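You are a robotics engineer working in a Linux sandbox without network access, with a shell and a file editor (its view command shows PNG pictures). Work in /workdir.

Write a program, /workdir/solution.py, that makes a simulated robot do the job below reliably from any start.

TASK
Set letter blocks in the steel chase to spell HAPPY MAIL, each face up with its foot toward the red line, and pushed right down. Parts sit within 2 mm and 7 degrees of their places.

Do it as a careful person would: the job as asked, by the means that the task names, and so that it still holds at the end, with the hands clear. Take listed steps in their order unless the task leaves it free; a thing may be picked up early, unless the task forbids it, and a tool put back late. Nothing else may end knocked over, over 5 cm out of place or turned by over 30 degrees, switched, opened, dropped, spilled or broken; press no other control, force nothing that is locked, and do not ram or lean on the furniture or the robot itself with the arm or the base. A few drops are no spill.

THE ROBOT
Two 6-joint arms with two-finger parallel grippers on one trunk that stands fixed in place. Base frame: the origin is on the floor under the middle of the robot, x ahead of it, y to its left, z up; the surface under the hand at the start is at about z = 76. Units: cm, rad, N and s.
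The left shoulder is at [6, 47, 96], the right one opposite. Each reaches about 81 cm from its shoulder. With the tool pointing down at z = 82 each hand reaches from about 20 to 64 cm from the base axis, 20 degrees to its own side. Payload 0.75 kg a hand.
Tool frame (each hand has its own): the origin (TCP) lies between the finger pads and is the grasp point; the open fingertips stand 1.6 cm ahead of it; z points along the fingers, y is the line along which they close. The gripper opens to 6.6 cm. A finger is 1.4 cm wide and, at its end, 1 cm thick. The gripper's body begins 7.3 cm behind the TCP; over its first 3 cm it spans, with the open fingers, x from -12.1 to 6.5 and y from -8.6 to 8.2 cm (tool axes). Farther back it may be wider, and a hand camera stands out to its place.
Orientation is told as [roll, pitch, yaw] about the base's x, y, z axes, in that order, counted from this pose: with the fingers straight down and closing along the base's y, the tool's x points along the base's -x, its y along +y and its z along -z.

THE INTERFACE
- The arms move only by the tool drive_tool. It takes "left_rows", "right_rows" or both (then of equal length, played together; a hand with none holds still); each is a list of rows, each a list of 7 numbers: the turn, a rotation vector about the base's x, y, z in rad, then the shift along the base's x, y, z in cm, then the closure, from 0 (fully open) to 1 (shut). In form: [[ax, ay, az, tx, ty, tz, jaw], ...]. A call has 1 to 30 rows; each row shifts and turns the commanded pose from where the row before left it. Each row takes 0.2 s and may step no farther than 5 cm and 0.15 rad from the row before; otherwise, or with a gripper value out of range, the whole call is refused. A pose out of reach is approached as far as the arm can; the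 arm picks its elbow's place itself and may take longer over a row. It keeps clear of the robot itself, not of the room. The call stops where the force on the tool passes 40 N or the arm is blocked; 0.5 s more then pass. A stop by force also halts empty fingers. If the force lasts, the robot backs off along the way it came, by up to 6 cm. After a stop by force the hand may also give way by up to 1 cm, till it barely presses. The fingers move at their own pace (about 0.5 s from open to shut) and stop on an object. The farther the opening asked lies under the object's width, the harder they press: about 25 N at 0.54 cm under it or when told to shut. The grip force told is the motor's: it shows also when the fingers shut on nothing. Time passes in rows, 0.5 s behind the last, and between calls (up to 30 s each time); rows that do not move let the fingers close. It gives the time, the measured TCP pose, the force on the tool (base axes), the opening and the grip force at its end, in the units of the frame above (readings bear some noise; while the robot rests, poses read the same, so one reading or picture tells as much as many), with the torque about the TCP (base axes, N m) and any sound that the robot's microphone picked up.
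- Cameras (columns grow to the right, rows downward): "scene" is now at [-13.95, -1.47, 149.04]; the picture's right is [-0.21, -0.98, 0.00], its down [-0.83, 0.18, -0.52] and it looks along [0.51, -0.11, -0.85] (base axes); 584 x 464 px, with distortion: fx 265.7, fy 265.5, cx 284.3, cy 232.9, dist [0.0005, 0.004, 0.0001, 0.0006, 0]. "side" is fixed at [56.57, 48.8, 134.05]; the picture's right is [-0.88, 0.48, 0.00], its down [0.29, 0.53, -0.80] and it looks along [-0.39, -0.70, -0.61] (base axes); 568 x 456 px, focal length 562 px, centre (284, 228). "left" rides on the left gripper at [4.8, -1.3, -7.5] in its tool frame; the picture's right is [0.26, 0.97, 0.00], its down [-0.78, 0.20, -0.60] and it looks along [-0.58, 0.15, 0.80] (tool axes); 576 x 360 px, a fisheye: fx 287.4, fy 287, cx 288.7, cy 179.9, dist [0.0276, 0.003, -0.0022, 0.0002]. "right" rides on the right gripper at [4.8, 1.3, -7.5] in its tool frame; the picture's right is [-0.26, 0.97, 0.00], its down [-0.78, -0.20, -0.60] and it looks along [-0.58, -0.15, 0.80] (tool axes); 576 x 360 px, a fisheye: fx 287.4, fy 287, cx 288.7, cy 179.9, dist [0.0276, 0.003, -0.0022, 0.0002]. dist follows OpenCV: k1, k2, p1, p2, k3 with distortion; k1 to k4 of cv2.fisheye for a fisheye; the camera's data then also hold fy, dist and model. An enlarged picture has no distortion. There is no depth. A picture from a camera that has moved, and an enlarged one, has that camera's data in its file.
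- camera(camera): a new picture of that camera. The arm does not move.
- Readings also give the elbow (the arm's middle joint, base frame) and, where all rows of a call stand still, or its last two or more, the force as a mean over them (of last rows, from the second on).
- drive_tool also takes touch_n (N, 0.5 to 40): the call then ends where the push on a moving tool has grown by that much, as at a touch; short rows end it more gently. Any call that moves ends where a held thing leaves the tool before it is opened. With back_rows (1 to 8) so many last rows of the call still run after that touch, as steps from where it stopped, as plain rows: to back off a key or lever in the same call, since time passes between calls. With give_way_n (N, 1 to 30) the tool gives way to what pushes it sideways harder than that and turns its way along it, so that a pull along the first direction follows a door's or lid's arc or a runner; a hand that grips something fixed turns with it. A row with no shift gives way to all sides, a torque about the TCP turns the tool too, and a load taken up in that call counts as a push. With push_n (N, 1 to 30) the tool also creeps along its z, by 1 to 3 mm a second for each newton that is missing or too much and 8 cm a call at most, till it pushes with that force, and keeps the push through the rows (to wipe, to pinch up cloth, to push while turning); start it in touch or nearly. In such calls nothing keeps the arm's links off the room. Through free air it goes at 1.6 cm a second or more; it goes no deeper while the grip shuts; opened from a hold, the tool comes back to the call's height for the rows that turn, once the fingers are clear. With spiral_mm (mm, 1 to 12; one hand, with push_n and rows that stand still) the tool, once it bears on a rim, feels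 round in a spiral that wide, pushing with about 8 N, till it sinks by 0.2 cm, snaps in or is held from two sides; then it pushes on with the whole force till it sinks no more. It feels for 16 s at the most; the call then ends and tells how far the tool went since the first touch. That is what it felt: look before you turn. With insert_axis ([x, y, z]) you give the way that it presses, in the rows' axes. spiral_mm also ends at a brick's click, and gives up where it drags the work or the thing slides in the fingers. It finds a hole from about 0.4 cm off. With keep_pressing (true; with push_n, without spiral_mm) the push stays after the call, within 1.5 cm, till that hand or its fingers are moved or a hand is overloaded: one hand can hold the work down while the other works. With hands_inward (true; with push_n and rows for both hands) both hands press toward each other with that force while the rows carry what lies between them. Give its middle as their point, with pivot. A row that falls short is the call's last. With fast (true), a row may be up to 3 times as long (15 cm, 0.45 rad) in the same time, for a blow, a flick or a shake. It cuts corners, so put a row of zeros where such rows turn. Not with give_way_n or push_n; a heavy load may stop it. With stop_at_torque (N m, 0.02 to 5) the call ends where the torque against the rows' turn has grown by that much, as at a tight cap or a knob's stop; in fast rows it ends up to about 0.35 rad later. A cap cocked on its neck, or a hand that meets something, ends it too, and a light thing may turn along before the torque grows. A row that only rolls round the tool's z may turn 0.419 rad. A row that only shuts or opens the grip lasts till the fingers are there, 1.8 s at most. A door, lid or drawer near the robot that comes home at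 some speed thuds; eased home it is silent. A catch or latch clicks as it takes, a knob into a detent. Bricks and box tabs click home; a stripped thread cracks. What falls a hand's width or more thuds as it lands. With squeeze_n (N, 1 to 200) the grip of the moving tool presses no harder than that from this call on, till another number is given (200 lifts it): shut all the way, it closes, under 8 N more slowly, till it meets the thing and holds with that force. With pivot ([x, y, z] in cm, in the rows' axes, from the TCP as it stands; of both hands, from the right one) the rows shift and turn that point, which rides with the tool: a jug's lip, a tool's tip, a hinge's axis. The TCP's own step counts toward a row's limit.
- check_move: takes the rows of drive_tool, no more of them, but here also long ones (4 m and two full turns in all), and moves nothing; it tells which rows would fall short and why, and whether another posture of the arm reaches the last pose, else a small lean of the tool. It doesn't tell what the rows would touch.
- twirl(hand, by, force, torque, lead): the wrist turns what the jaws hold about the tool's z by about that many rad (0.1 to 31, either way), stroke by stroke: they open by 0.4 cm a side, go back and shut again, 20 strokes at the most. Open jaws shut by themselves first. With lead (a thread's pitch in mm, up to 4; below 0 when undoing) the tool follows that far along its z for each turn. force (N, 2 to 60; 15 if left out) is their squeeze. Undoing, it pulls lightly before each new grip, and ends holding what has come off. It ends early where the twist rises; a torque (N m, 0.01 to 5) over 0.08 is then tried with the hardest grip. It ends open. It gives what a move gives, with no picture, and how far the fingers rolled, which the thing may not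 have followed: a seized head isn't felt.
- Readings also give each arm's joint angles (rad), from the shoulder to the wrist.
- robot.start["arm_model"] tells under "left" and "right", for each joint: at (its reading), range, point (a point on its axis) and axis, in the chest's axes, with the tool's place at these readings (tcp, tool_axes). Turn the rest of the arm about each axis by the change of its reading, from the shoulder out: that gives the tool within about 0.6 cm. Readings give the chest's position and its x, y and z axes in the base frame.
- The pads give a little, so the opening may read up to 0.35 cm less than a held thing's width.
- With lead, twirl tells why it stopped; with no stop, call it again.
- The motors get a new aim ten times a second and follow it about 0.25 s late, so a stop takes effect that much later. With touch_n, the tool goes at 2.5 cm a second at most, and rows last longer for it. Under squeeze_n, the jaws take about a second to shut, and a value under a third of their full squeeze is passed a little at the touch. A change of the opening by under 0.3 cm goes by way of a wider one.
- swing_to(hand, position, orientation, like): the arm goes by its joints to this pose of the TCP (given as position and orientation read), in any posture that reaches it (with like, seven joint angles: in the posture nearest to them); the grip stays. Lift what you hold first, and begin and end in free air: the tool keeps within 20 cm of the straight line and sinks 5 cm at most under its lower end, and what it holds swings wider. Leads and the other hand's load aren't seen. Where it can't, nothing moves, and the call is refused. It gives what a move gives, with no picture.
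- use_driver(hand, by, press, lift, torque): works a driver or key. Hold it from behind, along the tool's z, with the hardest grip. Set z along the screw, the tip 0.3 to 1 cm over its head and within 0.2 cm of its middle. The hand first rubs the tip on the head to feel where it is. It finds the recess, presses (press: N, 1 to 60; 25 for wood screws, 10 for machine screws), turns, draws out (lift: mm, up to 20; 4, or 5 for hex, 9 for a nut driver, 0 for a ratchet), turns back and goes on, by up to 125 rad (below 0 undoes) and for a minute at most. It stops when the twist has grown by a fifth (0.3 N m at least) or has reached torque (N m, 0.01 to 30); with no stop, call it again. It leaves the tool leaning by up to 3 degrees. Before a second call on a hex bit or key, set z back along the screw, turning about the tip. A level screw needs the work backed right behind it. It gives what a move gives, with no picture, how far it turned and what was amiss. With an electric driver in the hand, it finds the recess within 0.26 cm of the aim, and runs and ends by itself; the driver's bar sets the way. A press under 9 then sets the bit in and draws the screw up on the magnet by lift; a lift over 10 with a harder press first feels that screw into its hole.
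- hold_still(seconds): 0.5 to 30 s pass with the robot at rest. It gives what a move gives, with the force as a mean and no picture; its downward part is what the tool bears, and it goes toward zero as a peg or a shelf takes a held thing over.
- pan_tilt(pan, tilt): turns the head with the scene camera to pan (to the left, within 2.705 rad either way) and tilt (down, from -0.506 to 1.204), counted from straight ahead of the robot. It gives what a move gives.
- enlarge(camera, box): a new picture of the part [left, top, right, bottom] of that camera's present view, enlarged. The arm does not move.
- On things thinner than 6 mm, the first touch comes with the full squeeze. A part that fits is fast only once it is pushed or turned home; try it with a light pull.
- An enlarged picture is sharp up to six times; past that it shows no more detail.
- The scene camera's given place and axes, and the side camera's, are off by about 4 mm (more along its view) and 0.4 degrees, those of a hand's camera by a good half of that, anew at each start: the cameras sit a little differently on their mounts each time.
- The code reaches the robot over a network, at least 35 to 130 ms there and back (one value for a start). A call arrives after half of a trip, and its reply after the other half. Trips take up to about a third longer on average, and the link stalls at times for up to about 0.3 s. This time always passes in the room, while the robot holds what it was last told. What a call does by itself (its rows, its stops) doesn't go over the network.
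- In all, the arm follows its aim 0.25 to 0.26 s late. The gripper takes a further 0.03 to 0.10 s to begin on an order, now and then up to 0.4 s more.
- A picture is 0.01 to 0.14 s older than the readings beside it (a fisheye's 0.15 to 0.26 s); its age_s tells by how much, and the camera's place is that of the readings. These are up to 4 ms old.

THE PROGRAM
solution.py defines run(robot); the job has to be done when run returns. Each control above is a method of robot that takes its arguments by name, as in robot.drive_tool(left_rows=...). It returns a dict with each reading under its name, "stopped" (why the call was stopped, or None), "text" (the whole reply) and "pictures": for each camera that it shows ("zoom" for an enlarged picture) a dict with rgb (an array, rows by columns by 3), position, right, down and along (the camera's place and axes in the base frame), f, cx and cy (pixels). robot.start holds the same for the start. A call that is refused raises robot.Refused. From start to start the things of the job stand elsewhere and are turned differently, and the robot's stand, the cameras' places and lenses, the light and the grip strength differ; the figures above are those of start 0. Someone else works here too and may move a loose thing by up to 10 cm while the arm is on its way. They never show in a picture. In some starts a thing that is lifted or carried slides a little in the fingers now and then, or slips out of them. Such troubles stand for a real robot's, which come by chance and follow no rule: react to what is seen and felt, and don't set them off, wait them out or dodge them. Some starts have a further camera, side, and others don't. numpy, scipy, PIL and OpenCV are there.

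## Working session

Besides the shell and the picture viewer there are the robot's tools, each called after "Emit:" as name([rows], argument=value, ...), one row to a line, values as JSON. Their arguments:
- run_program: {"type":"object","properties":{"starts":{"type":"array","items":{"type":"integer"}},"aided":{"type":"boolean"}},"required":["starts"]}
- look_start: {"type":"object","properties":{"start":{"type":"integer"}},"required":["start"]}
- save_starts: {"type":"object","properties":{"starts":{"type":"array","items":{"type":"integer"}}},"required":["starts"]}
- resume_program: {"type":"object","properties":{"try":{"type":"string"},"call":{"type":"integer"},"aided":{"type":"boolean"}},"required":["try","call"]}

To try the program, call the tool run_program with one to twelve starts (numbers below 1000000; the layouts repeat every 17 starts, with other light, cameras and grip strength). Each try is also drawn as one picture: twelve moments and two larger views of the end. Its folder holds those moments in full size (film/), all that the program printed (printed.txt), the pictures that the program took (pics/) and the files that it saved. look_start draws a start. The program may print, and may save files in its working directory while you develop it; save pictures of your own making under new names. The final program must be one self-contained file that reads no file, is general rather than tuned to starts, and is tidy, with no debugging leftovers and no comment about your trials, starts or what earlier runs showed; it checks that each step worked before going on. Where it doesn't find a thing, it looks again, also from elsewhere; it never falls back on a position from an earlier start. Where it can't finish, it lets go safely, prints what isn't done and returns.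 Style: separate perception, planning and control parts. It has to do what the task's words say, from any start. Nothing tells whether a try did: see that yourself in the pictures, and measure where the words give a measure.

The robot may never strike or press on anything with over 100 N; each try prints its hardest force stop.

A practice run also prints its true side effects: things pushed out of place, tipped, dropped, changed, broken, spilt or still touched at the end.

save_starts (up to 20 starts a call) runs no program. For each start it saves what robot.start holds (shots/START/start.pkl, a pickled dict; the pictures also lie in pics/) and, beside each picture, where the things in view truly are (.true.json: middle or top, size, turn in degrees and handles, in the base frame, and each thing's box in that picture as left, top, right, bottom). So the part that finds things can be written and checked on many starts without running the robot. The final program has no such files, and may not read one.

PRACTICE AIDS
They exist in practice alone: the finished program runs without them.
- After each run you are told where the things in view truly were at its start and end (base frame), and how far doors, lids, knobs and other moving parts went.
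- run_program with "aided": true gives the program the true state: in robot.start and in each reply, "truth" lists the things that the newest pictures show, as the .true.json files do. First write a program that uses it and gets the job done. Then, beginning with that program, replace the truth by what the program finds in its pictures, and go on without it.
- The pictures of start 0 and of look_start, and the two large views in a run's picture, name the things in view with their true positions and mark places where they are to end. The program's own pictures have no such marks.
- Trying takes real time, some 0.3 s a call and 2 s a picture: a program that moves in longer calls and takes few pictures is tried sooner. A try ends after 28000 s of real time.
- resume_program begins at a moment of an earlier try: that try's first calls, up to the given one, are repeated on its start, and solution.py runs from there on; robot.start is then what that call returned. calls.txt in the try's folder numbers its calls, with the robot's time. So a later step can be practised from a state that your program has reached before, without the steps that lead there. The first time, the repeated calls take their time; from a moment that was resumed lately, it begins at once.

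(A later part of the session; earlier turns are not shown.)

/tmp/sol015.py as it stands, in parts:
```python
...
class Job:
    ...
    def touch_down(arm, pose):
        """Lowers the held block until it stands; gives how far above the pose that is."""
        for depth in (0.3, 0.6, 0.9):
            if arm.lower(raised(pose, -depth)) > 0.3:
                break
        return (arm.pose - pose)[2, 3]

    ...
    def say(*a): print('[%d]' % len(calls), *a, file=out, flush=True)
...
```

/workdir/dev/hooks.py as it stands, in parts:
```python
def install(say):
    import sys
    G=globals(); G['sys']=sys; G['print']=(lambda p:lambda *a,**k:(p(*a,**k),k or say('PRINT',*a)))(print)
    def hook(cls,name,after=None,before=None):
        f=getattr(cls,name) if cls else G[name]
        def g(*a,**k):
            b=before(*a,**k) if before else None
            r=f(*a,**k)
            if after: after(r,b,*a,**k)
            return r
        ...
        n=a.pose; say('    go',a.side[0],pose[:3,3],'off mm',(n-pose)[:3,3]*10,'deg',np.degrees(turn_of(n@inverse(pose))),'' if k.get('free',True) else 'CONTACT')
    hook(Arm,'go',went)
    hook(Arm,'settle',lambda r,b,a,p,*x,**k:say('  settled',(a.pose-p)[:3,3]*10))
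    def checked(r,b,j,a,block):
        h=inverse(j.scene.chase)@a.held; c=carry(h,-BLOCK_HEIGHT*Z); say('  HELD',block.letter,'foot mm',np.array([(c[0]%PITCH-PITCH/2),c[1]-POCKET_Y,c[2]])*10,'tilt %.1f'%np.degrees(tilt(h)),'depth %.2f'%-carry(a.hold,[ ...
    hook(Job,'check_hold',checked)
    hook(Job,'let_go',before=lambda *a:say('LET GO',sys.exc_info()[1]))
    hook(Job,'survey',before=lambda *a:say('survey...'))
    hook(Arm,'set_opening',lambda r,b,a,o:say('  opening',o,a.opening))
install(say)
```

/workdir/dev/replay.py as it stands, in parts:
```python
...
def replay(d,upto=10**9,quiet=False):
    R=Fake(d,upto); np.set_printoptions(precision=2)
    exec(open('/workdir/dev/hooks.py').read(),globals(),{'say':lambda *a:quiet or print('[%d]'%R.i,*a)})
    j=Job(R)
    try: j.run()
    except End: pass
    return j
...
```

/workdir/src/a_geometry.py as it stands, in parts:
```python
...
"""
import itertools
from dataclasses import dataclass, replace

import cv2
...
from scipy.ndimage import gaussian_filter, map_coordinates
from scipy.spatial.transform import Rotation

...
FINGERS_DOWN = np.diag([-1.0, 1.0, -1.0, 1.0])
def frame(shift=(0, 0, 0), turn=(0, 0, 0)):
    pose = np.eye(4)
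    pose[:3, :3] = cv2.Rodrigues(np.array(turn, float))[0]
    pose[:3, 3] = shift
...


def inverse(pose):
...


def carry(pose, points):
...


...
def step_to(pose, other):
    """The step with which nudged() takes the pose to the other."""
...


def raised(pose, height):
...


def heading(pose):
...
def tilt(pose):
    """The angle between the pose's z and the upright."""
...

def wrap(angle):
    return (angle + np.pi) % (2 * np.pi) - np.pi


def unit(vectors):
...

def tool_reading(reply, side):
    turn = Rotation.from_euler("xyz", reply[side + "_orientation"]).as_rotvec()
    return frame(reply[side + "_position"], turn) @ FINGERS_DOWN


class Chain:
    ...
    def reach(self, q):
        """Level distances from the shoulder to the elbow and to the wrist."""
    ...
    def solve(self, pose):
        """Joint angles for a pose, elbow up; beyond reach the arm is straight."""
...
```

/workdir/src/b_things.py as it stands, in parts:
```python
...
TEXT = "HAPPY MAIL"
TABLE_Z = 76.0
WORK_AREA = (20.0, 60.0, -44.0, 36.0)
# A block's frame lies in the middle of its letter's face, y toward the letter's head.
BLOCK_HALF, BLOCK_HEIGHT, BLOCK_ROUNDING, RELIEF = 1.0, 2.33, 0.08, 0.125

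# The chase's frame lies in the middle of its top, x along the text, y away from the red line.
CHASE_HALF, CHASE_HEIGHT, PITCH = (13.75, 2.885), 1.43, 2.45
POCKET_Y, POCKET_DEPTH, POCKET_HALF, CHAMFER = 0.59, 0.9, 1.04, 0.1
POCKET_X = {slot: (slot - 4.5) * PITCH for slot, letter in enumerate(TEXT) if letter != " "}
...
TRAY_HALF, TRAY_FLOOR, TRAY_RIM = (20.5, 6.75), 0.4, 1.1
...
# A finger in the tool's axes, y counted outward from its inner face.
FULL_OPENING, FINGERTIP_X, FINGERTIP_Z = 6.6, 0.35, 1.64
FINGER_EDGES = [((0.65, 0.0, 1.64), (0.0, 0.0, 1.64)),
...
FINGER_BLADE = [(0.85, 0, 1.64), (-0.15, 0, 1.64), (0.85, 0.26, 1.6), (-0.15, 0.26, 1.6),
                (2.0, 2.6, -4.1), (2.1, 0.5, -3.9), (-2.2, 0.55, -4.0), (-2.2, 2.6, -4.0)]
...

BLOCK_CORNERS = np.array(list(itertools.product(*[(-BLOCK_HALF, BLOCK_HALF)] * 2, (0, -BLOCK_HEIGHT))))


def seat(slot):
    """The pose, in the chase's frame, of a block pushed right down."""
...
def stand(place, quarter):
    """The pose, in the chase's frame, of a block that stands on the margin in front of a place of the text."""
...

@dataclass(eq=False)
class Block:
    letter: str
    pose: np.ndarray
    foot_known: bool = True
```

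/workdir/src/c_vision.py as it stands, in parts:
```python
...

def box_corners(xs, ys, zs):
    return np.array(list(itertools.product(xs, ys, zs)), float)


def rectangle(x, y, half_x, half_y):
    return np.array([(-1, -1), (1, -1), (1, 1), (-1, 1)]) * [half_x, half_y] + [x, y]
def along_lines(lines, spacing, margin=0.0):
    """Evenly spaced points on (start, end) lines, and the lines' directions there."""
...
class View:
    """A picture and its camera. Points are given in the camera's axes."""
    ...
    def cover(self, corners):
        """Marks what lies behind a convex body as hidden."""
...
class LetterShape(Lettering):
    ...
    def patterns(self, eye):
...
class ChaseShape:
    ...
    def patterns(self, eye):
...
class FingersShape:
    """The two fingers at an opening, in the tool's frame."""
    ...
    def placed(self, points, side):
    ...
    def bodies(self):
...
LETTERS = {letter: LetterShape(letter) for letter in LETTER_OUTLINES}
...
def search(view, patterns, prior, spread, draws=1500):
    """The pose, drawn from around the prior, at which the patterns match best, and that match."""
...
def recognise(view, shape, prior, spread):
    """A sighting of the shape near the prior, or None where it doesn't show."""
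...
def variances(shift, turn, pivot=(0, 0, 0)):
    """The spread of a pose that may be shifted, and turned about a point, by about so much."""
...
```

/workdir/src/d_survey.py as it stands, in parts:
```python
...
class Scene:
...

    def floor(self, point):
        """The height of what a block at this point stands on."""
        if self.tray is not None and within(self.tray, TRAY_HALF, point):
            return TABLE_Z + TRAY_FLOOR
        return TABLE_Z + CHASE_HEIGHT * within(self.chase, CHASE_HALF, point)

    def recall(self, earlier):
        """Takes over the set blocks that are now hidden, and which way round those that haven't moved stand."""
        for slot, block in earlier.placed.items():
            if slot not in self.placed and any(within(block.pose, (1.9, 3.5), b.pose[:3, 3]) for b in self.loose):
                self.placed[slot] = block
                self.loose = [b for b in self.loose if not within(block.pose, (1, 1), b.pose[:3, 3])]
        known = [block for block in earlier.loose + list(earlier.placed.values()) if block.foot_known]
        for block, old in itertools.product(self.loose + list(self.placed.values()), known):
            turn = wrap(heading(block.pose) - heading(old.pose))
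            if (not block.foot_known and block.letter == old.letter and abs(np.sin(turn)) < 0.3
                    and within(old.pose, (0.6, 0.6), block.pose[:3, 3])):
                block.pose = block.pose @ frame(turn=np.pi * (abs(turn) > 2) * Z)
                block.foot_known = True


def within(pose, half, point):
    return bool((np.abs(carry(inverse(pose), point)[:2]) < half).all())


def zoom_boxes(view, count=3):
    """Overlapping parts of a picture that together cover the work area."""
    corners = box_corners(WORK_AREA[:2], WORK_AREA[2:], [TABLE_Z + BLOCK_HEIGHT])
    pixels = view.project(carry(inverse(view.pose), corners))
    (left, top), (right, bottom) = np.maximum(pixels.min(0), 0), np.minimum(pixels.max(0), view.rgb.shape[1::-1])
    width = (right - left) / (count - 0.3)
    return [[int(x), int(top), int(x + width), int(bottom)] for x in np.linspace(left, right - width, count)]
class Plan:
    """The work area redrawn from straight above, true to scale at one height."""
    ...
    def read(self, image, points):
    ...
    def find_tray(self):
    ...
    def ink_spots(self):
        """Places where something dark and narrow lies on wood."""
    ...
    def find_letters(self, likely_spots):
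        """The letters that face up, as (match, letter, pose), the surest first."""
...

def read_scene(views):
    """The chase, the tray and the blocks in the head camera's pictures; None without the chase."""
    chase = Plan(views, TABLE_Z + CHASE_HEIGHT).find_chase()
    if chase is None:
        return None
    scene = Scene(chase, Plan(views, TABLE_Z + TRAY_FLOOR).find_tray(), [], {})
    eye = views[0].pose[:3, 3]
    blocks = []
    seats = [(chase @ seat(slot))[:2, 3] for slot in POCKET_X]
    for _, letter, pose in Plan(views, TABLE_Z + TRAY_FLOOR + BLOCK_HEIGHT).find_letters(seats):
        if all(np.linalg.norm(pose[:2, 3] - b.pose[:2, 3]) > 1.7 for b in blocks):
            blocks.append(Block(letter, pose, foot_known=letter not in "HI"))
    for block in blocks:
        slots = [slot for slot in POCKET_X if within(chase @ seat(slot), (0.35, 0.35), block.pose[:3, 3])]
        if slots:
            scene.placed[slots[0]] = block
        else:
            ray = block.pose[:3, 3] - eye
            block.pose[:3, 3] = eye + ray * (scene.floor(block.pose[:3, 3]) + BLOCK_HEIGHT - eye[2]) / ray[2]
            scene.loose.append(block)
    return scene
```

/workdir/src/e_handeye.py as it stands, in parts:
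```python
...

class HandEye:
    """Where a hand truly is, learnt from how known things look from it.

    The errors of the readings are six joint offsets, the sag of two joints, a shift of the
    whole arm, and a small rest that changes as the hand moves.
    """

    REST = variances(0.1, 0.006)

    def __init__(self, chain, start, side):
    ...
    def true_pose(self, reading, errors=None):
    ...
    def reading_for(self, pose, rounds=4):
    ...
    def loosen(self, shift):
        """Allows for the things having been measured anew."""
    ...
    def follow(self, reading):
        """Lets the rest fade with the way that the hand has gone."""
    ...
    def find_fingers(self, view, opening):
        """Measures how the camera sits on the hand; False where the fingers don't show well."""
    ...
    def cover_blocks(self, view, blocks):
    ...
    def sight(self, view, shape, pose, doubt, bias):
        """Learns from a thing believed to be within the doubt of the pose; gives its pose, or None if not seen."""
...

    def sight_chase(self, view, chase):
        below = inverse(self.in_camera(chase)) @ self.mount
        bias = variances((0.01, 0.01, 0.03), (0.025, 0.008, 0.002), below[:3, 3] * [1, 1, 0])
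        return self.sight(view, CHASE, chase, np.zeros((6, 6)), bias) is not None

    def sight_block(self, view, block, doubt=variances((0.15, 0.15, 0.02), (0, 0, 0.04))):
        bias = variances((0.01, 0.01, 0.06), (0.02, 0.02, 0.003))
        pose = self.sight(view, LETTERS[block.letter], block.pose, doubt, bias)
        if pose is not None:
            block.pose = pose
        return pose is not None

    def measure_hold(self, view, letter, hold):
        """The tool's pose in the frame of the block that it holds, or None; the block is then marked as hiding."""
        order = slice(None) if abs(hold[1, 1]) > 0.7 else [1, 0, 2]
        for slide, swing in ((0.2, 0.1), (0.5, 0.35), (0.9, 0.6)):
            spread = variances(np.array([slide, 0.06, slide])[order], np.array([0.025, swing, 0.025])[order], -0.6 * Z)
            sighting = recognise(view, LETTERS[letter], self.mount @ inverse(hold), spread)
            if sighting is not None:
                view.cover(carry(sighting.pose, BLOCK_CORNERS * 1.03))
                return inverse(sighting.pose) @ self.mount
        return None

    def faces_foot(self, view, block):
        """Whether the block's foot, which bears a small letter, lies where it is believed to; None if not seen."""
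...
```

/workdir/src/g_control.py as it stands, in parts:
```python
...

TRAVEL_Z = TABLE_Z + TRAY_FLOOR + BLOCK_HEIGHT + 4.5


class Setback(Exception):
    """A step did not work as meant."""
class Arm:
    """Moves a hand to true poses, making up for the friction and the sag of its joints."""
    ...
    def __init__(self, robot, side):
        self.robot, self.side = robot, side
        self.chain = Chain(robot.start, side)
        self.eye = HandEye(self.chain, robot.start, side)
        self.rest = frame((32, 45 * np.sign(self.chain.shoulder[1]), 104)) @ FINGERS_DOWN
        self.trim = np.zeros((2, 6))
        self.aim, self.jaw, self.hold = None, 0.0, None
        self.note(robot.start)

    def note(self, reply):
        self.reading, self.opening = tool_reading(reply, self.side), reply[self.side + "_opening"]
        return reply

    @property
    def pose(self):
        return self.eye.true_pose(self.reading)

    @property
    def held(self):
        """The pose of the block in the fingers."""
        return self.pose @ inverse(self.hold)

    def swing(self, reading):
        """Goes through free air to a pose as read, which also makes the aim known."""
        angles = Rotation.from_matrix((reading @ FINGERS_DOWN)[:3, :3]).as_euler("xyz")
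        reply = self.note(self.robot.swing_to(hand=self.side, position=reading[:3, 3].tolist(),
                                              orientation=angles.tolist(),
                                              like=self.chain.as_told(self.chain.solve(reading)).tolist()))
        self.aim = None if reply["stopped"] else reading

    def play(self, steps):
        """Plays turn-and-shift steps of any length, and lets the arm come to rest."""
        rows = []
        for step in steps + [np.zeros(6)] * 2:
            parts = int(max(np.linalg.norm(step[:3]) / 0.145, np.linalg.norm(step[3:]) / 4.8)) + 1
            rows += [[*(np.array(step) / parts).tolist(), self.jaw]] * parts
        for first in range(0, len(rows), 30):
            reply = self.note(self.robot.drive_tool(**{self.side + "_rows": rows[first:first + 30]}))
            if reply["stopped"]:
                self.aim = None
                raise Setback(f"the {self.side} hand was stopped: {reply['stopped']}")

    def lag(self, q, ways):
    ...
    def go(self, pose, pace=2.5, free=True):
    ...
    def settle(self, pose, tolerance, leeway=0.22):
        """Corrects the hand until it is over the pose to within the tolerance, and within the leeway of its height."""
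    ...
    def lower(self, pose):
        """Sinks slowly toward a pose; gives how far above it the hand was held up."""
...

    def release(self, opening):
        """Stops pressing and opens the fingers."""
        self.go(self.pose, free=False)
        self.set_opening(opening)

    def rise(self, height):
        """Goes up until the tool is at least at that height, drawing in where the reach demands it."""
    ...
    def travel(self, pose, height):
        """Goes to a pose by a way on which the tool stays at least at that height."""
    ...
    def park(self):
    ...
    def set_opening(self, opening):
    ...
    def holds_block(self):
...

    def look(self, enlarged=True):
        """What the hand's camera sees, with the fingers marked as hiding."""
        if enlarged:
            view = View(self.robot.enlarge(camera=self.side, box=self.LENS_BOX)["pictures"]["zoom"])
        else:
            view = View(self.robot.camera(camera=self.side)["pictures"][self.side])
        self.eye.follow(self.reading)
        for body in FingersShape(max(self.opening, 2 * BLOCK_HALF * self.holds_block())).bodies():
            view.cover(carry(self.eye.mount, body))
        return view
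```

```bash
cd /workdir && python3 - <<'EOF'
import re
def sub(f,a,b,n=1):
    s=open(f).read(); assert s.count(a)>=1,(f,a); assert n!=1 or s.count(a)==1,(f,a,s.count(a)); open(f,'w').write(s.replace(a,b))
A='src/a_geometry.py'
sub(A,'import itertools\n','import itertools\nfrom collections import Counter\n')
sub(A,'from scipy.spatial.transform','from scipy.spatial import ConvexHull\nfrom scipy.spatial.transform')
sub(A,'''def wrap(angle):''','''def lean_of(tool):
    """How far a tool pose is turned from straight down about the line along which the fingers close."""
    return np.arctan2(tool[2, 0], -tool[2, 2])


def wrap(angle):''')
sub(A,'''def tool_reading(''','''def box_corners(xs, ys, zs):
    return np.array(list(itertools.product(xs, ys, zs)), float)


def tool_reading(''')
C='src/c_vision.py'
sub(C,'''def box_corners(xs, ys, zs):
    return np.array(list(itertools.product(xs, ys, zs)), float)


''','')
B='src/b_things.py'
sub(B,'''BLOCK_CORNERS = np.array(list(itertools.product(*[(-BLOCK_HALF, BLOCK_HALF)] * 2, (0, -BLOCK_HEIGHT))))

''','')
sub(B,'''2.33, 0.08, 0.125
''','''2.33, 0.08, 0.125
BLOCK_CORNERS = box_corners((-BLOCK_HALF, BLOCK_HALF), (-BLOCK_HALF, BLOCK_HALF), (0, -BLOCK_HEIGHT))
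BLOCK_CENTRE = -BLOCK_HEIGHT / 2 * Z
''')
sub(B,'FULL_OPENING, FINGERTIP_X, FINGERTIP_Z = 6.6, 0.35, 1.64','FULL_OPENING, FINGERTIP = 6.6, np.array([0.35, 0, 1.64])')
sub(B,'''    foot_known: bool = True
''','''    foot_known: bool = True

    @classmethod
    def as_seen(cls, letter, pose):
        """A block known by its face alone, which for some letters leaves head and foot open."""
        return cls(letter, pose, foot_known=letter not in "HI")

    @property
    def upright(self):
        return tilt(self.pose) < 0.2
''')
D='src/d_survey.py'
s=open(D).read()
a=s.index('    def floor(self, point):'); b=s.index('    def recall(')
s=s[:a]+'''    @property
    def blocks(self):
        return self.loose + list(self.placed.values())

    @property
    def empty_slots(self):
        return [slot for slot in POCKET_X if slot not in self.placed]

    @property
    def lost_letters(self):
        """The letters that are still needed and not known to lie anywhere."""
        return list(Counter(TEXT[slot] for slot in self.empty_slots) - Counter(block.letter for block in self.loose))

    def floor(self, points):
        """The height of the table, the tray or the chase under the points."""
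        height = CHASE_HEIGHT * within(self.chase, CHASE_HALF, points)
        if self.tray is not None:
            height = height + TRAY_RIM * within(self.tray, TRAY_HALF, points)
            height = height - (TRAY_RIM - TRAY_FLOOR) * within(self.tray, np.subtract(TRAY_HALF, 0.6), points)
        return TABLE_Z + height

'''+s[b:]
s=s.replace('earlier.loose + list(earlier.placed.values())','earlier.blocks').replace('self.loose + list(self.placed.values()), known','self.blocks, known')
s=s.replace('''                block.foot_known = True


def within(pose, half, point):
    return bool((np.abs(carry(inverse(pose), point)[:2]) < half).all())
''','''                block.foot_known = True

    def proofread(self):
        """Counts a block as loose where it sits in the wrong pocket or the wrong way round."""
        for slot, block in list(self.placed.items()):
            turn = wrap(heading(block.pose) - heading(self.chase))
            if block.letter != TEXT[slot] or abs(turn if block.foot_known else np.sin(turn)) > 0.3:
                self.loose.append(self.placed.pop(slot))


def within(pose, half, points):
    return (np.abs(carry(inverse(pose), points)[..., :2]) < half).all(-1)
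''')
a=s.index('def read_scene(')
s=s[:a]+'''def read_scene(views, earlier):
    """The chase, the tray and the upright blocks in the head camera's pictures; None without the chase."""
    chase = Plan(views, TABLE_Z + CHASE_HEIGHT).find_chase()
    if chase is None:
        return None
    scene = Scene(chase, Plan(views, TABLE_Z + TRAY_FLOOR).find_tray(), [], {})
    eye, seats = views[0].pose[:3, 3], {slot: chase @ seat(slot) for slot in POCKET_X}
    plan, spots = Plan(views, TABLE_Z + TRAY_FLOOR + BLOCK_HEIGHT), []
    for _, letter, pose in plan.find_letters([goal[:2, 3] for goal in seats.values()]):
        spot = pose[:3, 3].copy()
        if any(np.linalg.norm(spot - other) < 1.7 for other in spots):
            continue
        spots.append(spot)
        slot = next((slot for slot, goal in seats.items() if within(goal, (0.35, 0.35), spot)), None)
        height = scene.floor(spot) + BLOCK_HEIGHT if slot is None else seats[slot][2, 3]
        pose[:3, 3] = eye + (spot - eye) * (height - eye[2]) / (spot[2] - eye[2])
        if slot is None:
            scene.loose.append(Block.as_seen(letter, pose))
        else:
            scene.placed[slot] = Block.as_seen(letter, pose)
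    if earlier is not None:
        scene.recall(earlier)
    scene.proofread()
    return scene
'''
open(D,'w').write(s)

E='src/e_handeye.py'
sub(E,'''class HandEye:
''','''# How far a block may be from where it is believed: on a level surface, in a pocket, or any way up.
STANDING_DOUBT = variances((0.15, 0.15, 0.02), (0, 0, 0.04))
SEATED_DOUBT = variances((0.1, 0.1, 0.3), 0.05)
WIDE_DOUBT = variances(0.5, 0.25, BLOCK_CENTRE)


class HandEye:
''')
s=open(E).read()
a=s.index('    def sight_block('); b=s.index('    def measure_hold(')
s=s[:a]+'''    def sight_block(self, view, block, doubt):
        """Measures a block, allowing for more than the doubt if need be; False where it doesn't show."""
        bias = variances((0.01, 0.01, 0.06), (0.02, 0.02, 0.003))
        for allowed in [doubt, WIDE_DOUBT] if tilt(block.pose) < 0.05 else [WIDE_DOUBT]:
            pose = self.sight(view, LETTERS[block.letter], block.pose, allowed, bias)
            if pose is not None:
                block.pose = pose
                return True
        return False

    def guess_blocks(self, view, letter):
        """Poses, any way up, that a block with this letter may have in a picture, the likeliest first."""
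        shape, guesses = LETTERS[letter], []
        view.pose = self.true_pose(self.reading) @ inverse(self.mount)
        plan = Plan([view], TABLE_Z + 2.0)
        for spot in plan.ink_spots():
            point = carry(inverse(view.pose), (*spot, plan.height))
            for turn in Rotation.create_group("I").as_rotvec():
                prior = frame(point, turn)
                ray = unit(point) @ prior[:3, :3]
                spread = variances(0.3, 0.35) + np.outer(*[np.r_[0.8 * ray, 0, 0, 0]] * 2)
                if ray[2] < -0.25:
                    guesses.append(search(view, shape.patterns(-ray), prior, spread, 600))
        poses = []
        for guess, _ in sorted(guesses, key=lambda item: -item[1])[:6]:
            sighting = recognise(view, shape, guess, variances(0.15, 0.1))
            if sighting and all(np.abs(step_to(pose, sighting.pose)).max() > 0.5 for pose in poses):
                poses.append(sighting.pose)
        return [view.pose @ pose for pose in poses]

'''+s[b:]
open(E,'w').write(s)
EOF
cat > src/f_planning.py <<'EOF'


# ======================================================================
# Planning
# ======================================================================

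TRAVEL_Z = TABLE_Z + TRAY_FLOOR + BLOCK_HEIGHT + 4.5
LEANS, STEEP_LEANS = np.radians([0, -7, 7, -14, 14, -22, 22]), np.radians([-29, -35, -42])
MOST_LEAN = np.radians(28)
RELAY_COST = 3.5

BLADE_PLANES = ConvexHull(FINGER_BLADE).equations
FINGERTIP_CORNERS = FINGERTIP + box_corners((-0.6, 0.6), (0, 1.0), [0])
BLOCK_EDGES = along_lines([(a, b) for a, b in itertools.combinations(BLOCK_CORNERS, 2) if (a != b).sum() == 1], 0.2)[0]


@dataclass
class Grip:
    """A way to hold a block. At an even quarter the fingers lie on its head and its foot."""
    quarter: int
    lean: float
    depth: float = 1.05
    opening: float = 3.0

    @property
    def hold(self):
        """The tool's pose in the block's frame."""
        aside = 0.4 * np.sin(self.lean)
        tips = frame(turn=self.quarter * np.pi / 2 * Z) @ frame((-aside, 0, abs(aside) - self.depth))
        return tips @ FINGERS_DOWN @ frame(turn=self.lean * Y) @ frame(-FINGERTIP)

    def at(self, pose):
        """The tool's pose for a block that lies so, turned about the fingertips so that they close level."""
        tool = pose @ self.hold
        tips, closing = carry(tool, FINGERTIP), tool[:3, 1]
        return frame(tips, np.cross(closing, unit(closing * [1, 1, 0]))) @ frame(-tips) @ tool


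@dataclass
class Transfer:
    """One block taken by one hand to a pocket; with no slot, to the chase's margin; with no goal, aside."""
    cost: float
    side: str
    block: Block
    grip: Grip
    goal: np.ndarray = None
    slot: int = None


def cheapest(transfers):
    return min((t for t in transfers if t is not None and t.cost < np.inf), key=lambda t: t.cost, default=None)


class Planner:
    """Chooses blocks, hands, grips and places to look from."""

    def __init__(self, scene, eyes):
        self.scene, self.eyes = scene, eyes

    def strain(self, side, pose):
        """What it costs a hand to be at a pose; infinite out of reach."""
        chain = self.eyes[side].chain
        if chain.stretch(pose) > 0.99:
            return np.inf
        reading = self.eyes[side].reading_for(pose, rounds=1)
        q, stretch = chain.solve(reading), chain.stretch(reading)
        if stretch > 0.965 or (q < chain.limits[:, 0] + 0.15).any() or (q > chain.limits[:, 1] - 0.15).any():
            return np.inf
        return max(0, stretch - 0.9) ** 2 * 400

    def others(self, block):
        """Points on the edges of all the other blocks."""
        return np.reshape([carry(b.pose, BLOCK_EDGES) for b in self.scene.blocks if b is not block], (-1, 3))

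    def crowding(self, tool, opening, obstacles):
        """What it costs that the fingers come near the obstacles or the floor."""
        local = carry(inverse(tool), obstacles)
        local[:, 1] = np.abs(local[:, 1]) - opening / 2
        beside = (local @ BLADE_PLANES[:, :3].T + BLADE_PLANES[:, 3]).max(1).min(initial=np.inf)
        tips = carry(tool, np.vstack([(FINGERTIP_CORNERS + opening / 2 * Y) * [1, side, 1] for side in (-1, 1)]))
        below = (tips[:, 2] - self.scene.floor(tips)).min()
        return 60 * max(0, 0.4 - beside, 0.2 - below) ** 2

    def grips(self, block, quarters, leans):
        """The ways to take a block up with the hand at one of these leans, as transfers with no goal."""
        obstacles = np.vstack([self.others(block), carry(block.pose, BLOCK_EDGES)])

        def awkwardness(grip):
            unusual = abs(grip.opening - Grip.opening) + 2 * (Grip.depth - grip.depth)
            return unusual + self.crowding(grip.at(block.pose), grip.opening, obstacles)

        for quarter, lean in itertools.product(quarters, leans):
            square = block.pose @ Grip(quarter, 0).hold
            slant, own_lean = square[2, 1], lean - lean_of(square)
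            if abs(slant) < 0.65 and -0.6 < own_lean < 1.15:
                grip = min((Grip(quarter, own_lean, depth, opening)
                            for depth in (Grip.depth, 0.7) for opening in (Grip.opening, 2.6, 3.6)), key=awkwardness)
                cost = 3 * lean ** 2 + 9 * own_lean ** 2 + 20 * slant ** 2 + awkwardness(grip)
                for side in self.eyes:
                    yield Transfer(cost + self.strain(side, raised(grip.at(block.pose), 1.5)), side, block, grip)

    def lead_to(self, grips, goal, slot=None):
        """The cheapest of the grips that also reaches the goal, or None."""
        transfers = []
        for t in grips:
            tool = goal @ t.grip.hold
            if t.cost < np.inf and abs(t.grip.lean) < MOST_LEAN:
                others = self.others(t.block)
                cost = t.cost + self.strain(t.side, raised(tool, 1.5))
                cost += max(self.crowding(tool, opening, others) for opening in (2 * BLOCK_HALF, t.grip.opening))
                view_blocked = slot is not None and slot + np.sign(t.grip.hold[0, 0]) in self.scene.placed
                transfers.append(replace(t, cost=cost + 2 * view_blocked, goal=goal, slot=slot))
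        return cheapest(transfers)

    def free(self, pose, half, block):
        """Whether no other loose block lies that near to a pose."""
        return not any(within(pose, half, b.pose[:3, 3]) for b in self.scene.loose if b is not block)

    def direct(self, block, slot):
        return self.lead_to(self.grips(block, (0, 2), LEANS), self.scene.chase @ seat(slot), slot)

    def relay(self, block, slot):
        """A transfer to the chase's margin, from where the block can go on to the slot; its cost is that of both."""
        grips = list(self.grips(block, range(4), LEANS))
        rest = Planner(replace(self.scene, loose=[b for b in self.scene.loose if b is not block]), self.eyes)
        transfers = []
        for place, quarter in itertools.product(range(len(TEXT)), range(4)):
            goal = self.scene.chase @ stand(place, quarter)
            first = self.lead_to(grips, goal) if self.free(goal, (2.6, 2.6), block) else None
            second = first and rest.direct(Block(block.letter, goal), slot)
            if second:
                transfers.append(replace(first, cost=first.cost + second.cost + RELAY_COST))
        return cheapest(transfers)

    def aside(self, block):
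        return cheapest(self.grips(block, range(4), [*LEANS, *STEEP_LEANS]))

    def fill(self, slot):
        """The next transfer toward filling a slot, or None; twin letters are shared out between their slots."""
        slots = [slot] + [s for s in self.scene.empty_slots if TEXT[s] == TEXT[slot] and s != slot]
        blocks = [b for b in self.scene.loose if b.letter == TEXT[slot] and b.upright]
        if not blocks:
            return None
        options = {(block, s): self.direct(block, s) for block in blocks for s in slots}
        block = min(itertools.permutations(blocks), key=lambda order: sum(
            options[pair].cost if options[pair] else 10 for pair in zip(order, slots)))[0]
        if not self.free(self.scene.chase @ seat(slot), (2.2, 3.4), block):
            return None
        transfer = options[block, slot]
        return transfer if transfer and transfer.cost < RELAY_COST else cheapest([transfer, self.relay(block, slot)])

    def next_transfer(self):
        """First what lies askew, then the slots from left to right, last what is in the way; None if nothing."""
        scene = self.scene
        askew = [block for block in scene.loose if not block.upright]
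        in_the_way = [block for block in scene.loose if within(scene.chase, CHASE_HALF, block.pose[:3, 3])]
        transfers = itertools.chain(map(self.aside, askew), map(self.fill, scene.empty_slots), map(self.aside, in_the_way))
        return next(filter(None, transfers), None)

    def clearing(self, side, block, hold):
        """A pose for a held block on a free spot of the tray, as upright as the hand can set it."""
        scene, others = self.scene, self.others(block)
        tipped = frame(turn=(np.clip(lean_of(hold), -MOST_LEAN, MOST_LEAN) - lean_of(hold)) * hold[:3, 1])
        tipped[:3, 3] = -carry(tipped, BLOCK_CENTRE) * [1, 1, 0] - carry(tipped, BLOCK_CORNERS)[:, 2].min() * Z
        spots = [carry(block.pose, BLOCK_CENTRE)]
        if scene.tray is not None:
            spots = carry(scene.tray, box_corners(*[np.linspace(3.5 - h, h - 3.5, int(h)) for h in TRAY_HALF], [0]))
        goals = [frame((*spot[:2], scene.floor(spot)), yaw * Z) @ tipped
                 for spot in spots for yaw in np.radians(np.arange(0, 360, 45))]

        def cost(goal):
            nearest = np.linalg.norm((others - carry(goal, BLOCK_CENTRE))[:, :2], axis=1).min(initial=4.0)
            return (self.strain(side, raised(goal @ hold, 1.5)) + 2 * (4.0 - nearest) ** 2
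                    + 0.05 * np.linalg.norm((goal - block.pose)[:3, 3]))

        return min(goals, key=cost)

    def ranked(self, poses):
        """The (hand, tool pose) pairs that are within reach, the easiest first, from (cost, hand, pose) items."""
        costs = [(cost + self.strain(side, pose), side, pose) for cost, side, pose in poses]
        return [(side, pose) for cost, side, pose in sorted(costs, key=lambda item: item[0]) if cost < np.inf]

    def foot_lookouts(self, block):
        """Where the block's head or foot can be seen from."""
        lookouts = []
        for side, quarter, lean in itertools.product(self.eyes, range(4), LEANS):
            tool = raised(Grip(quarter, lean).hold, 4.0)
            aside = (tool @ inverse(self.eyes[side].mount))[1, 3]
            pose = block.pose @ frame((np.sign(aside) * 7.0 - aside) * Y) @ tool
            lookouts.append((12 * lean ** 2 + 0.5 * (quarter % 2 == 0), side, pose))
        return self.ranked(lookouts)

    def seat_lookouts(self, slot, busy_side):
        """Where a set block and the chase beside it can be seen from, best with the hand that is at work."""
        goal = self.scene.chase @ seat(slot)
        return self.ranked((12 * lean ** 2 + 2 * (side != busy_side) + 0.1 * quarter, side,
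                            raised(goal @ Grip(quarter, lean).hold, 3.0))
                           for side, quarter, lean in itertools.product(self.eyes, (0, 2), LEANS))

    def search_lookouts(self, centre, phase):
        """Where the table can be seen from many sides, along a spiral round a point."""
        for step in range(50):
            spot = centre[:2] + 3.2 * np.sqrt(step) * np.array([np.cos(2.4 * step + phase), np.sin(2.4 * step + phase)])
            pose = frame((*spot, TRAVEL_Z), (1.75 * step + phase) * Z) @ frame(-7 * X) @ FINGERS_DOWN
            if WORK_AREA[0] < spot[0] < WORK_AREA[1] and WORK_AREA[2] < spot[1] < WORK_AREA[3]:
                yield from self.ranked((0, side, pose) for side in self.eyes)[:1]
EOF
python3 - <<'EOF'
def sub(f,a,b):
    s=open(f).read(); assert s.count(a)==1,(f,a,s.count(a)); open(f,'w').write(s.replace(a,b))
G='/workdir/src/g_control.py'
sub(G,'''TRAVEL_Z = TABLE_Z + TRAY_FLOOR + BLOCK_HEIGHT + 4.5


''','')
sub(G,"self.aim, self.jaw, self.hold = None, 0.0, None","self.aim, self.jaw = None, 0.0\n        self.block, self.hold = None, None")
sub(G,'''        self.go(self.pose, free=False)
        self.set_opening(opening)
''','''        self.go(self.pose, free=False)
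        self.set_opening(opening)
        self.block = None
''')
s=open(G).read(); a=s.index('    def look(')
s=s[:a]+'''    def picture(self, enlarged):
        self.eye.follow(self.reading)
        if enlarged:
            return View(self.robot.enlarge(camera=self.side, box=self.LENS_BOX)["pictures"]["zoom"])
        return View(self.robot.camera(camera=self.side)["pictures"][self.side])

    def look(self, enlarged=True):
        """What the hand's camera sees, with the fingers marked as hiding."""
        view = self.picture(enlarged)
        for body in FingersShape(max(self.opening, 2 * BLOCK_HALF * self.holds_block())).bodies():
            view.cover(carry(self.eye.mount, body))
        return view
'''
s=s.replace('''    def release(self, opening):''','''    def touch_down(self, pose):
        """Lowers the held block until it stands; gives how far above the tool's pose that is."""
        for depth in (0.3, 0.6, 0.9):
            if self.lower(raised(pose, -depth)) > 0.3:
                break
        return (self.pose - pose)[2, 3]

    def release(self, opening):''')
open(G,'w').write(s)
EOF
cat > src/h_job.py <<'EOF'


# ======================================================================
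# Control: the job
# ======================================================================

MOST_ROUNDS, MOST_TRANSFERS, MOST_VAIN_SEARCHES = 16, 60, 2
HEAD_POSES = [(0.0, 0.98), (0.0, 0.98), (0.2, 0.9), (-0.2, 1.05)]


class Job:
    def __init__(self, robot):
        self.robot = robot
        self.arms = {side: Arm(robot, side) for side in ("left", "right")}
        self.eyes = {side: arm.eye for side, arm in self.arms.items()}
        self.calibrated, self.busy_side = set(), None
        self.scene, self.lost_at = None, None
        self.unchecked, self.reseated = list(POCKET_X), Counter()
        self.transfers = self.idle_rounds = self.vain_searches = 0

    @property
    def planner(self):
        return Planner(self.scene, self.eyes)

    def run(self):
        """Works in rounds, each from a fresh look at the table; gives whether the job is done."""
        for _ in range(MOST_ROUNDS):
            try:
                self.withdraw()
                self.survey()
                if not self.scene.empty_slots and not self.unchecked:
                    return True
                self.work()
            except (Setback, self.robot.Refused) as setback:
                print("Looking again:", setback)
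        return False

    def withdraw(self):
        """Frees the hands and takes them out of the head camera's way."""
        for arm in self.arms.values():
            if arm.block is not None and arm.holds_block():
                self.set_aside(arm)
            elif arm.block is not None:
                self.lost_at, arm.block = arm.pose[:3, 3], None
                arm.set_opening(Grip.opening)
        for arm in self.arms.values():
            arm.park()

    def give_up(self):
        """Leaves with the hands empty and clear, as far as that goes, and tells what isn't done."""
        for _ in range(3):
            try:
                self.withdraw()
                break
            except (Setback, self.robot.Refused) as setback:
                print("The hands are not clear:", setback)
        empty = self.scene.empty_slots if self.scene else list(POCKET_X)
        for label, slots in (("Not set:", empty), ("Not checked:", [s for s in self.unchecked if s not in empty])):
            if slots:
                print(label, ", ".join(f"{TEXT[slot]} in place {slot + 1}" for slot in slots))

    def survey(self):
        """Reads the table anew, with the head turned otherwise where the last looks led to nothing."""
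        pan, dip = HEAD_POSES[self.idle_rounds % len(HEAD_POSES)]
        self.idle_rounds += 1
        self.robot.pan_tilt(pan=pan, tilt=dip)
        wide = View(self.robot.camera(camera="scene")["pictures"]["scene"])
        views = [View(self.robot.enlarge(camera="scene", box=box)["pictures"]["zoom"]) for box in zoom_boxes(wide)]
        scene = read_scene(views, self.scene)
        if scene is None:
            raise Setback("the chase was not found")
        for eye in self.eyes.values():
            eye.loosen(0.1)
        self.scene = scene

    def work(self):
        while (self.scene.empty_slots or self.unchecked) and self.transfers < MOST_TRANSFERS:
            if not self.scene.empty_slots:
                self.inspect(self.unchecked[-1])
            elif self.scene.lost_letters and self.vain_searches < MOST_VAIN_SEARCHES:
                self.vain_searches += not self.search_for(self.scene.lost_letters[0])
            elif (transfer := self.planner.next_transfer()) is None:
                raise Setback("no block can be taken to its pocket")
            elif transfer.side not in self.calibrated:
                self.take_up(transfer.side)
            elif transfer.goal is not None and not transfer.block.foot_known:
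                self.find_foot(transfer.block)
            else:
                self.transfers += 1
                self.carry_out(transfer)

    # ---- Looking with the hands

    def take_up(self, side):
        """The arm, with the other one out of its way and its errors known."""
        for other, arm in self.arms.items():
            if other != side:
                arm.park()
        if side not in self.calibrated:
            self.calibrate(self.arms[side])
            self.calibrated.add(side)
        self.busy_side = side
        return self.arms[side]

    def look_from(self, side, pose):
        """The arm, with its open hand at the pose."""
        arm = self.take_up(side)
        arm.travel(pose, min(TRAVEL_Z, pose[2, 3] + 3))
        arm.set_opening(FULL_OPENING)
        return arm

    def calibrate(self, arm):
        """Finds the fingers in the hand's camera, and then the hand from three looks at the chase."""
        toward = np.sign(arm.chain.shoulder[1] - self.scene.chase[1, 3])
        spot = self.scene.chase[:3, 3] + [0, 4 * toward, 0]
        spot[1] = toward * max(toward * spot[1], 0)
        poses = [frame(spot + height * Z, toward * yaw * Z) @ FINGERS_DOWN
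                 for height, yaw in ((11, 0), (8, -0.6), (7, -1.2))]
        arm.set_opening(FULL_OPENING)
        view = View(self.robot.start["pictures"][arm.side])
        for pose in poses + [None]:
            if arm.eye.find_fingers(view, arm.opening):
                break
            if pose is None:
                raise Setback(f"the {arm.side} fingers were not found")
            arm.travel(raised(pose, 4), TRAVEL_Z)
            view = arm.picture(enlarged=False)
        for pose in poses:
            arm.travel(pose, TRAVEL_Z)
            self.find_chase(arm, arm.look(enlarged=pose is poses[-1]))

    def find_chase(self, arm, view):
        """Corrects the hand's pose by the chase in this picture or, failing that, in a wide one."""
        others = [block for block in self.scene.blocks if block is not arm.block]
        if not arm.eye.sight_chase(view, self.scene.chase, others):
            held = [Block(arm.block.letter, arm.held)] if arm.block else []
            if not arm.eye.sight_chase(arm.look(enlarged=False), self.scene.chase, others + held):
                raise Setback("the chase is not where it was")

    def find_foot(self, block):
        """Looks at a side of a block whose letter reads the same upside down."""
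        for side, pose in self.planner.foot_lookouts(block)[:4]:
            arm = self.look_from(side, pose)
            view = arm.look()
            if not arm.eye.sight_block(view, block, STANDING_DOUBT):
                raise Setback(f"{block.letter} is not where it was")
            if not block.upright:
                return
            as_believed = arm.eye.faces_foot(view, block)
            if as_believed is not None:
                block.pose = block.pose @ frame(turn=np.pi * (not as_believed) * Z)
                block.foot_known = True
                return
        raise Setback(f"the foot of {block.letter} was not seen")

    def search_for(self, letter):
        """Looks over the table from near by for a block that the head's camera doesn't show."""
        print("Searching for", letter)
        centre = self.lost_at
        if centre is None:
            centre = (self.scene.chase if self.scene.tray is None else self.scene.tray)[:3, 3]
        for side, lookout in self.planner.search_lookouts(centre, phase=self.vain_searches):
            arm = self.look_from(side, lookout)
            for pose in arm.eye.guess_blocks(arm.look(enlarged=False), letter, self.scene.blocks):
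                block = Block.as_seen(letter, pose)
                transfer = self.planner.aside(block)
                if transfer and self.approach(transfer):
                    self.scene.loose.append(block)
                    return True
        return False

    def inspect(self, slot):
        """Looks at a set block once more, after all its neighbours are in."""
        self.unchecked.remove(slot)
        for side, pose in self.planner.seat_lookouts(slot, self.busy_side)[:1]:
            arm = self.look_from(side, pose)
            self.find_chase(arm, arm.look())
            self.check_seat(arm, slot)

    def check_seat(self, arm, slot):
        """Counts a set block as loose again unless it is right down in its pocket."""
        block, goal = self.scene.placed[slot], self.scene.chase @ seat(slot)
        block.pose = goal
        if not arm.eye.sight_block(arm.look(), block, SEATED_DOUBT):
            raise Setback(f"{block.letter} is not in its pocket")
        off = step_to(goal, block.pose)
        if (np.abs(off) > np.array([0.35, 0.35, 0.14, 0.06, 0.06, 0.1]) * (1 + 0.2 * self.reseated[slot])).any():
            print(f"{block.letter} is not right down")
            self.reseated[slot] += 1
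            self.scene.loose.append(self.scene.placed.pop(slot))

    # ---- Moving blocks

    def carry_out(self, transfer):
        arm, block, grip = self.take_up(transfer.side), transfer.block, transfer.grip
        planned = block.pose
        if not self.approach(transfer):
            raise Setback(f"{block.letter} is not where it was")
        if (np.abs(step_to(planned, block.pose)) > [0.7, 0.7, 0.7, 0.15, 0.15, 0.25]).any():
            return
        self.unchecked = list(POCKET_X)
        self.pick(arm, block, grip)
        if transfer.goal is None:
            self.set_aside(arm)
        elif transfer.slot is None:
            self.stand_on_margin(arm, transfer.goal, grip.opening)
        else:
            self.insert(arm, transfer.goal, grip.opening)
            self.scene.loose.remove(block)
            self.scene.placed[transfer.slot] = block
            self.check_seat(arm, transfer.slot)
        self.idle_rounds = 0

    def approach(self, transfer):
        """Brings the open hand over the block and measures that; False where it doesn't show there."""
        arm, block, grip = self.take_up(transfer.side), transfer.block, transfer.grip
        arm.travel(raised(grip.at(block.pose), 3.2), TRAVEL_Z)
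        arm.set_opening(grip.opening)
        return arm.eye.sight_block(arm.look(), block, STANDING_DOUBT)

    @staticmethod
    def pick(arm, block, grip):
        grasp = grip.at(block.pose)
        arm.go(raised(grasp, 1.6), pace=0.8)
        arm.settle(raised(grasp, 1.6), 0.1, leeway=0.35)
        if arm.lower(raised(grasp, 0.1)) > 0.45:
            raise Setback(f"the fingers did not get down beside {block.letter}")
        arm.settle(grasp, 0.15, leeway=0.15)
        arm.set_opening(0)
        missed = step_to(grasp, arm.pose)[:3] * [1, 0, 1]
        arm.block, arm.hold = block, grip.hold @ frame(missed)
        if not arm.holds_block():
            raise Setback(f"{block.letter} is not between the fingers")

    def check_hold(self, arm):
        """Measures the held block and the chase in one picture."""
        view = arm.look()
        hold = arm.eye.measure_hold(view, arm.block.letter, arm.hold) if arm.holds_block() else None
        if hold is None:
            raise Setback(f"{arm.block.letter} is not in the fingers as it was")
        arm.hold = hold
        self.find_chase(arm, view)

    def hover_over(self, arm, pose, tolerance):
        """Brings the held block from above to just over a pose."""
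        if abs(lean_of(arm.hold)) > MOST_LEAN + 0.05:
            raise Setback(f"{arm.block.letter} has turned in the fingers")
        arm.go(raised(pose, 0.75) @ arm.hold, pace=0.6)
        arm.settle(raised(pose, 0.7) @ arm.hold, 0.15)
        self.check_hold(arm)
        arm.settle(raised(pose, 0.5) @ arm.hold, tolerance)

    @staticmethod
    def leave(arm, pose, opening):
        """Lets go of the held block, which stands at the pose, and lifts the fingers clear of it."""
        arm.block.pose = pose
        arm.release(opening)
        arm.go(raised(arm.pose, 2.5), pace=0.6)

    def stand_on_margin(self, arm, goal, opening):
        arm.travel(raised(goal, 2.0) @ arm.hold, TRAVEL_Z + 0.3)
        self.check_hold(arm)
        self.hover_over(arm, goal, 0.08)
        if arm.touch_down(goal @ arm.hold) > 0.5:
            raise Setback(f"something is under {arm.block.letter}")
        self.leave(arm, goal, opening)

    def insert(self, arm, goal, opening):
        """Tries the pocket's mouth lightly, and pushes the block right down once it has entered."""
        mouth, aside = raised(goal, POCKET_DEPTH), np.zeros(3)
        arm.travel(raised(mouth, 2.0) @ arm.hold, TRAVEL_Z + 0.3)
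        self.check_hold(arm)
        for _ in range(8):
            self.hover_over(arm, mouth @ frame(aside), 0.04)
            arm.lower(mouth @ frame(aside - 0.55 * Z) @ arm.hold)
            self.check_hold(arm)
            off = carry(inverse(mouth) @ arm.held, -BLOCK_HEIGHT * Z) + BLOCK_HEIGHT * Z
            if off[2] + 2 * np.abs(off[:2]).max() < -0.1 and tilt(arm.held) < 0.1:
                arm.lower(goal @ frame(off * [0.5, 0.5, 0] - 0.4 * Z) @ arm.hold)
                self.check_hold(arm)
                if (arm.held - goal)[2, 3] < 0.4 and tilt(arm.held) < 0.1:
                    return self.leave(arm, goal, opening)
            aside[:2] = np.clip(aside[:2] - 0.7 * off[:2], -0.13, 0.13)
            arm.go(raised(arm.pose, (mouth - arm.held)[2, 3] + 1.2), pace=0.6)
            self.check_hold(arm)
        raise Setback(f"{arm.block.letter} did not go into its pocket")

    def set_aside(self, arm):
        """Stands the held block on a free spot; one that the hand can't quite turn up falls the last bit."""
        arm.rise(TRAVEL_Z + 0.5)
        hold = arm.eye.measure_hold(arm.look(), arm.block.letter, arm.hold)
        if hold is not None:
            arm.hold = hold
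        goal = self.planner.clearing(arm.side, arm.block, arm.hold)
        arm.travel(raised(goal, 1.0) @ arm.hold, TRAVEL_Z + 0.5)
        arm.settle(raised(goal, 1.0) @ arm.hold, 0.15)
        arm.touch_down(goal @ arm.hold)
        self.leave(arm, standing(goal), Grip.opening)


def run(robot):
    job = Job(robot)
    if job.run():
        print(f"{TEXT} is set.")
    else:
        job.give_up()
EOF
python3 - <<'EOF'
def sub(f,a,b):
    s=open(f).read(); assert s.count(a)==1,(f,a,s.count(a)); open(f,'w').write(s.replace(a,b))
E='/workdir/src/e_handeye.py'
sub(E,'''    def sight_chase(self, view, chase):
''','''    def sight_chase(self, view, chase, blocks):
        self.cover_blocks(view, blocks)
''')
sub(E,'''    def guess_blocks(self, view, letter):
        """Poses, any way up, that a block with this letter may have in a picture, the likeliest first."""
''','''    def guess_blocks(self, view, letter, known_blocks):
        """Poses, any way up, that a further block with this letter may have in a picture, the likeliest first."""
        self.cover_blocks(view, known_blocks)
''')
B='/workdir/src/b_things.py'
sub(B,'''@dataclass(eq=False)
class Block:''','''def standing(pose):
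    """The pose that a block falls into from standing tipped on an edge."""
    corners = carry(pose, BLOCK_CORNERS)
    edge = corners[np.argsort(corners[:, 2])[:2]].mean(0)
    return frame(edge, tilt(pose) * unit(np.cross(pose[:3, 2], Z))) @ frame(-edge) @ pose


@dataclass(eq=False)
class Block:''')
EOF
sed -i 's/\[FINGERTIP_X,0,FINGERTIP_Z\]/FINGERTIP/; s/def checked(r,b,j,a,block):/def checked(r,b,j,a):/; s/,block.letter,.foot mm./,a.block.letter,"foot mm"/; /let_go/d' dev/hooks.py
cat >> dev/hooks.py <<'EOF'
EOF
python3 - <<'EOF'
s=open('/workdir/dev/hooks.py').read()
s=s.replace("install(say)\n","@@").replace("def @@","def install(say):\n") if False else s
s=s.replace("    hook(Arm,'set_opening'","""    hook(Job,'set_aside',before=lambda j,a:say('ASIDE',a.block.letter))
    hook(Job,'inspect',before=lambda j,s:say('INSPECT',s))
    hook(Job,'check_seat',lambda r,b,j,a,s:say('  SEAT',s,a.side[0],mm(step_to(j.scene.chase@seat(s),b.pose))),lambda j,a,s:j.scene.placed[s])
    hook(HandEye,'guess_blocks',lambda r,b,*a:say('  GUESSES',[(p[:3,3],int(np.degrees(tilt(p)))) for p in r]))
    hook(Arm,'set_opening'""")
open('/workdir/dev/hooks.py','w').write(s)
EOF
./build.sh dev; python3 dev/p1.py
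```

```text
1612 solution.py
0 14 9 11s Hr0/7/0.2 Al2/0/0.0 Pr2/7/0.2 Pr2/0/0.0 Yr2/0/0.0 Mr0/0/0.0 Ar2/0/0.0 Ir2/-22/3.4 L*l0/0/3.5 Lr2/0/0.0
1 14 9 19s Hr0/22/1.8 Al2/0/0.2 Pl2/7/1.1 Pr2/0/0.1 Yr2/-7/0.3 Mr0/0/0.0 Ar2/0/0.0 I*l3/14/4.3 Ir2/0/0.0 L*l2/0/3.5 Lr2/0/0.0
2 14 9 19s Hr0/22/1.8 Al2/0/0.0 Pr2/-7/0.3 Pr2/7/2.6 Yr2/-7/0.3 Mr0/0/0.0 Ar2/0/0.0 I*l3/14/4.3 Ir2/0/0.0 L*l2/0/3.5 Lr2/0/0.0
3 14 9 20s Hr0/22/1.8 Al2/0/0.1 Pl2/7/1.1 Pr2/0/0.1 Yr2/-7/0.3 Mr2/0/0.0 Ar2/0/0.0 I*l1/-14/4.2 Ir2/0/0.0 L*l2/0/3.5 Lr2/0/0.0
4 13 9 21s Hr0/0/0.0 Al2/0/0.0 Pr2/0/0.0 Pr2/0/0.0 Yr2/0/0.0 Mr2/0/0.0 Ar2/0/0.0 I*l2/14/4.3 Ir2/0/0.0 L*l0/0/3.5 Lr2/0/0.0
5 14 9 17s Hl2/14/1.1 Al2/0/0.0 Pl2/0/0.0 P*r1/7/4.2 Pl2/0/0.0 Yl2/7/0.3 Mr0/0/0.0 Ar2/0/0.1 Il2/14/2.3 L*l2/0/3.5 Lr2/0/0.0
6 13 9 8s Hr0/0/0.1 Al2/-7/0.8 Pr2/7/0.2 Pr2/0/0.0 Yr2/0/0.0 Mr0/0/0.0 Ar2/0/0.0 I*l3/22/5.4 Ir2/0/0.0 Lr2/-22/3.2
7 14 9 13s Hr2/-22/1.9 Al2/0/0.2 Pr2/-14/0.7 Pr2/0/0.1 Yr2/7/0.4 Mr0/0/0.0 Ar2/0/0.0 I*l3/14/4.3 Ir2/0/0.0 L*l2/0/3.5 Lr2/0/0.0
8 14 9 2s Hl2/14/1.0 Al2/0/0.0 Pl2/0/0.0 Pr2/-7/0.2 Yl2/0/0.1 Mr0/0/0.0 Ar2/0/0.0 Il2/7/0.9 Ll2/14/2.2
9 13 9 14s Hr0/14/1.8 Al2/0/0.0 Pl2/7/0.7 Pr2/0/0.1 Yr2/-7/0.3 Mr0/0/0.0 Ar2/0/0.0 I*l0/7/3.9 Ir2/0/0.0 L*l2/0/3.5 Lr2/0/0.0
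10 14 9 15s Hr0/22/1.8 Al2/0/0.1 Pl2/7/1.1 Pr2/0/0.1 Yr2/7/0.7 Mr0/0/0.0 Ar2/0/0.0 I*l3/14/4.3 Ir2/0/0.0 L*l2/0/3.5 Lr2/0/0.0
11 14 9 2s Hl2/14/1.1 Al2/0/0.0 Pl2/0/0.0 Pr2/-7/0.2 Yl2/7/0.2 Mr0/0/0.0 Ar2/0/0.0 Il2/7/0.9 Ll2/14/2.2
12 14 9 17s Hr0/22/1.9 Al2/0/0.0 Pl2/7/0.6 Pr2/0/0.1 Yr2/-7/0.5 Mr0/0/0.0 Ar2/0/0.0 I*l2/7/4.1 Ir2/0/0.0 L*l2/0/3.5 Lr2/0/0.0
13 14 9 11s Hr0/0/0.0 Al2/0/0.0 Pr2/7/0.3 Pr2/0/0.0 Yr2/0/0.0 Mr0/0/0.0 Ar2/0/0.0 Ir2/-22/2.5 L*l0/0/3.5 Lr2/0/0.0
14 14 9 9s Hr0/0/0.0 Al2/0/0.1 Pr2/0/0.0 Pr2/0/0.1 Yr2/0/0.0 Mr2/0/0.0 Ar2/0/0.0 Ir2/-22/2.1 L*l0/0/3.5 Lr2/0/0.0
15 14 9 17s Hr0/0/0.0 Al2/7/0.3 Pr2/0/0.0 Pr2/0/0.0 Yr2/0/0.0 Mr0/0/0.0 Ar2/0/0.0 I*l1/14/4.5 Ir2/0/0.0 L*l0/0/3.5 Lr2/0/0.0
16 no chase
```

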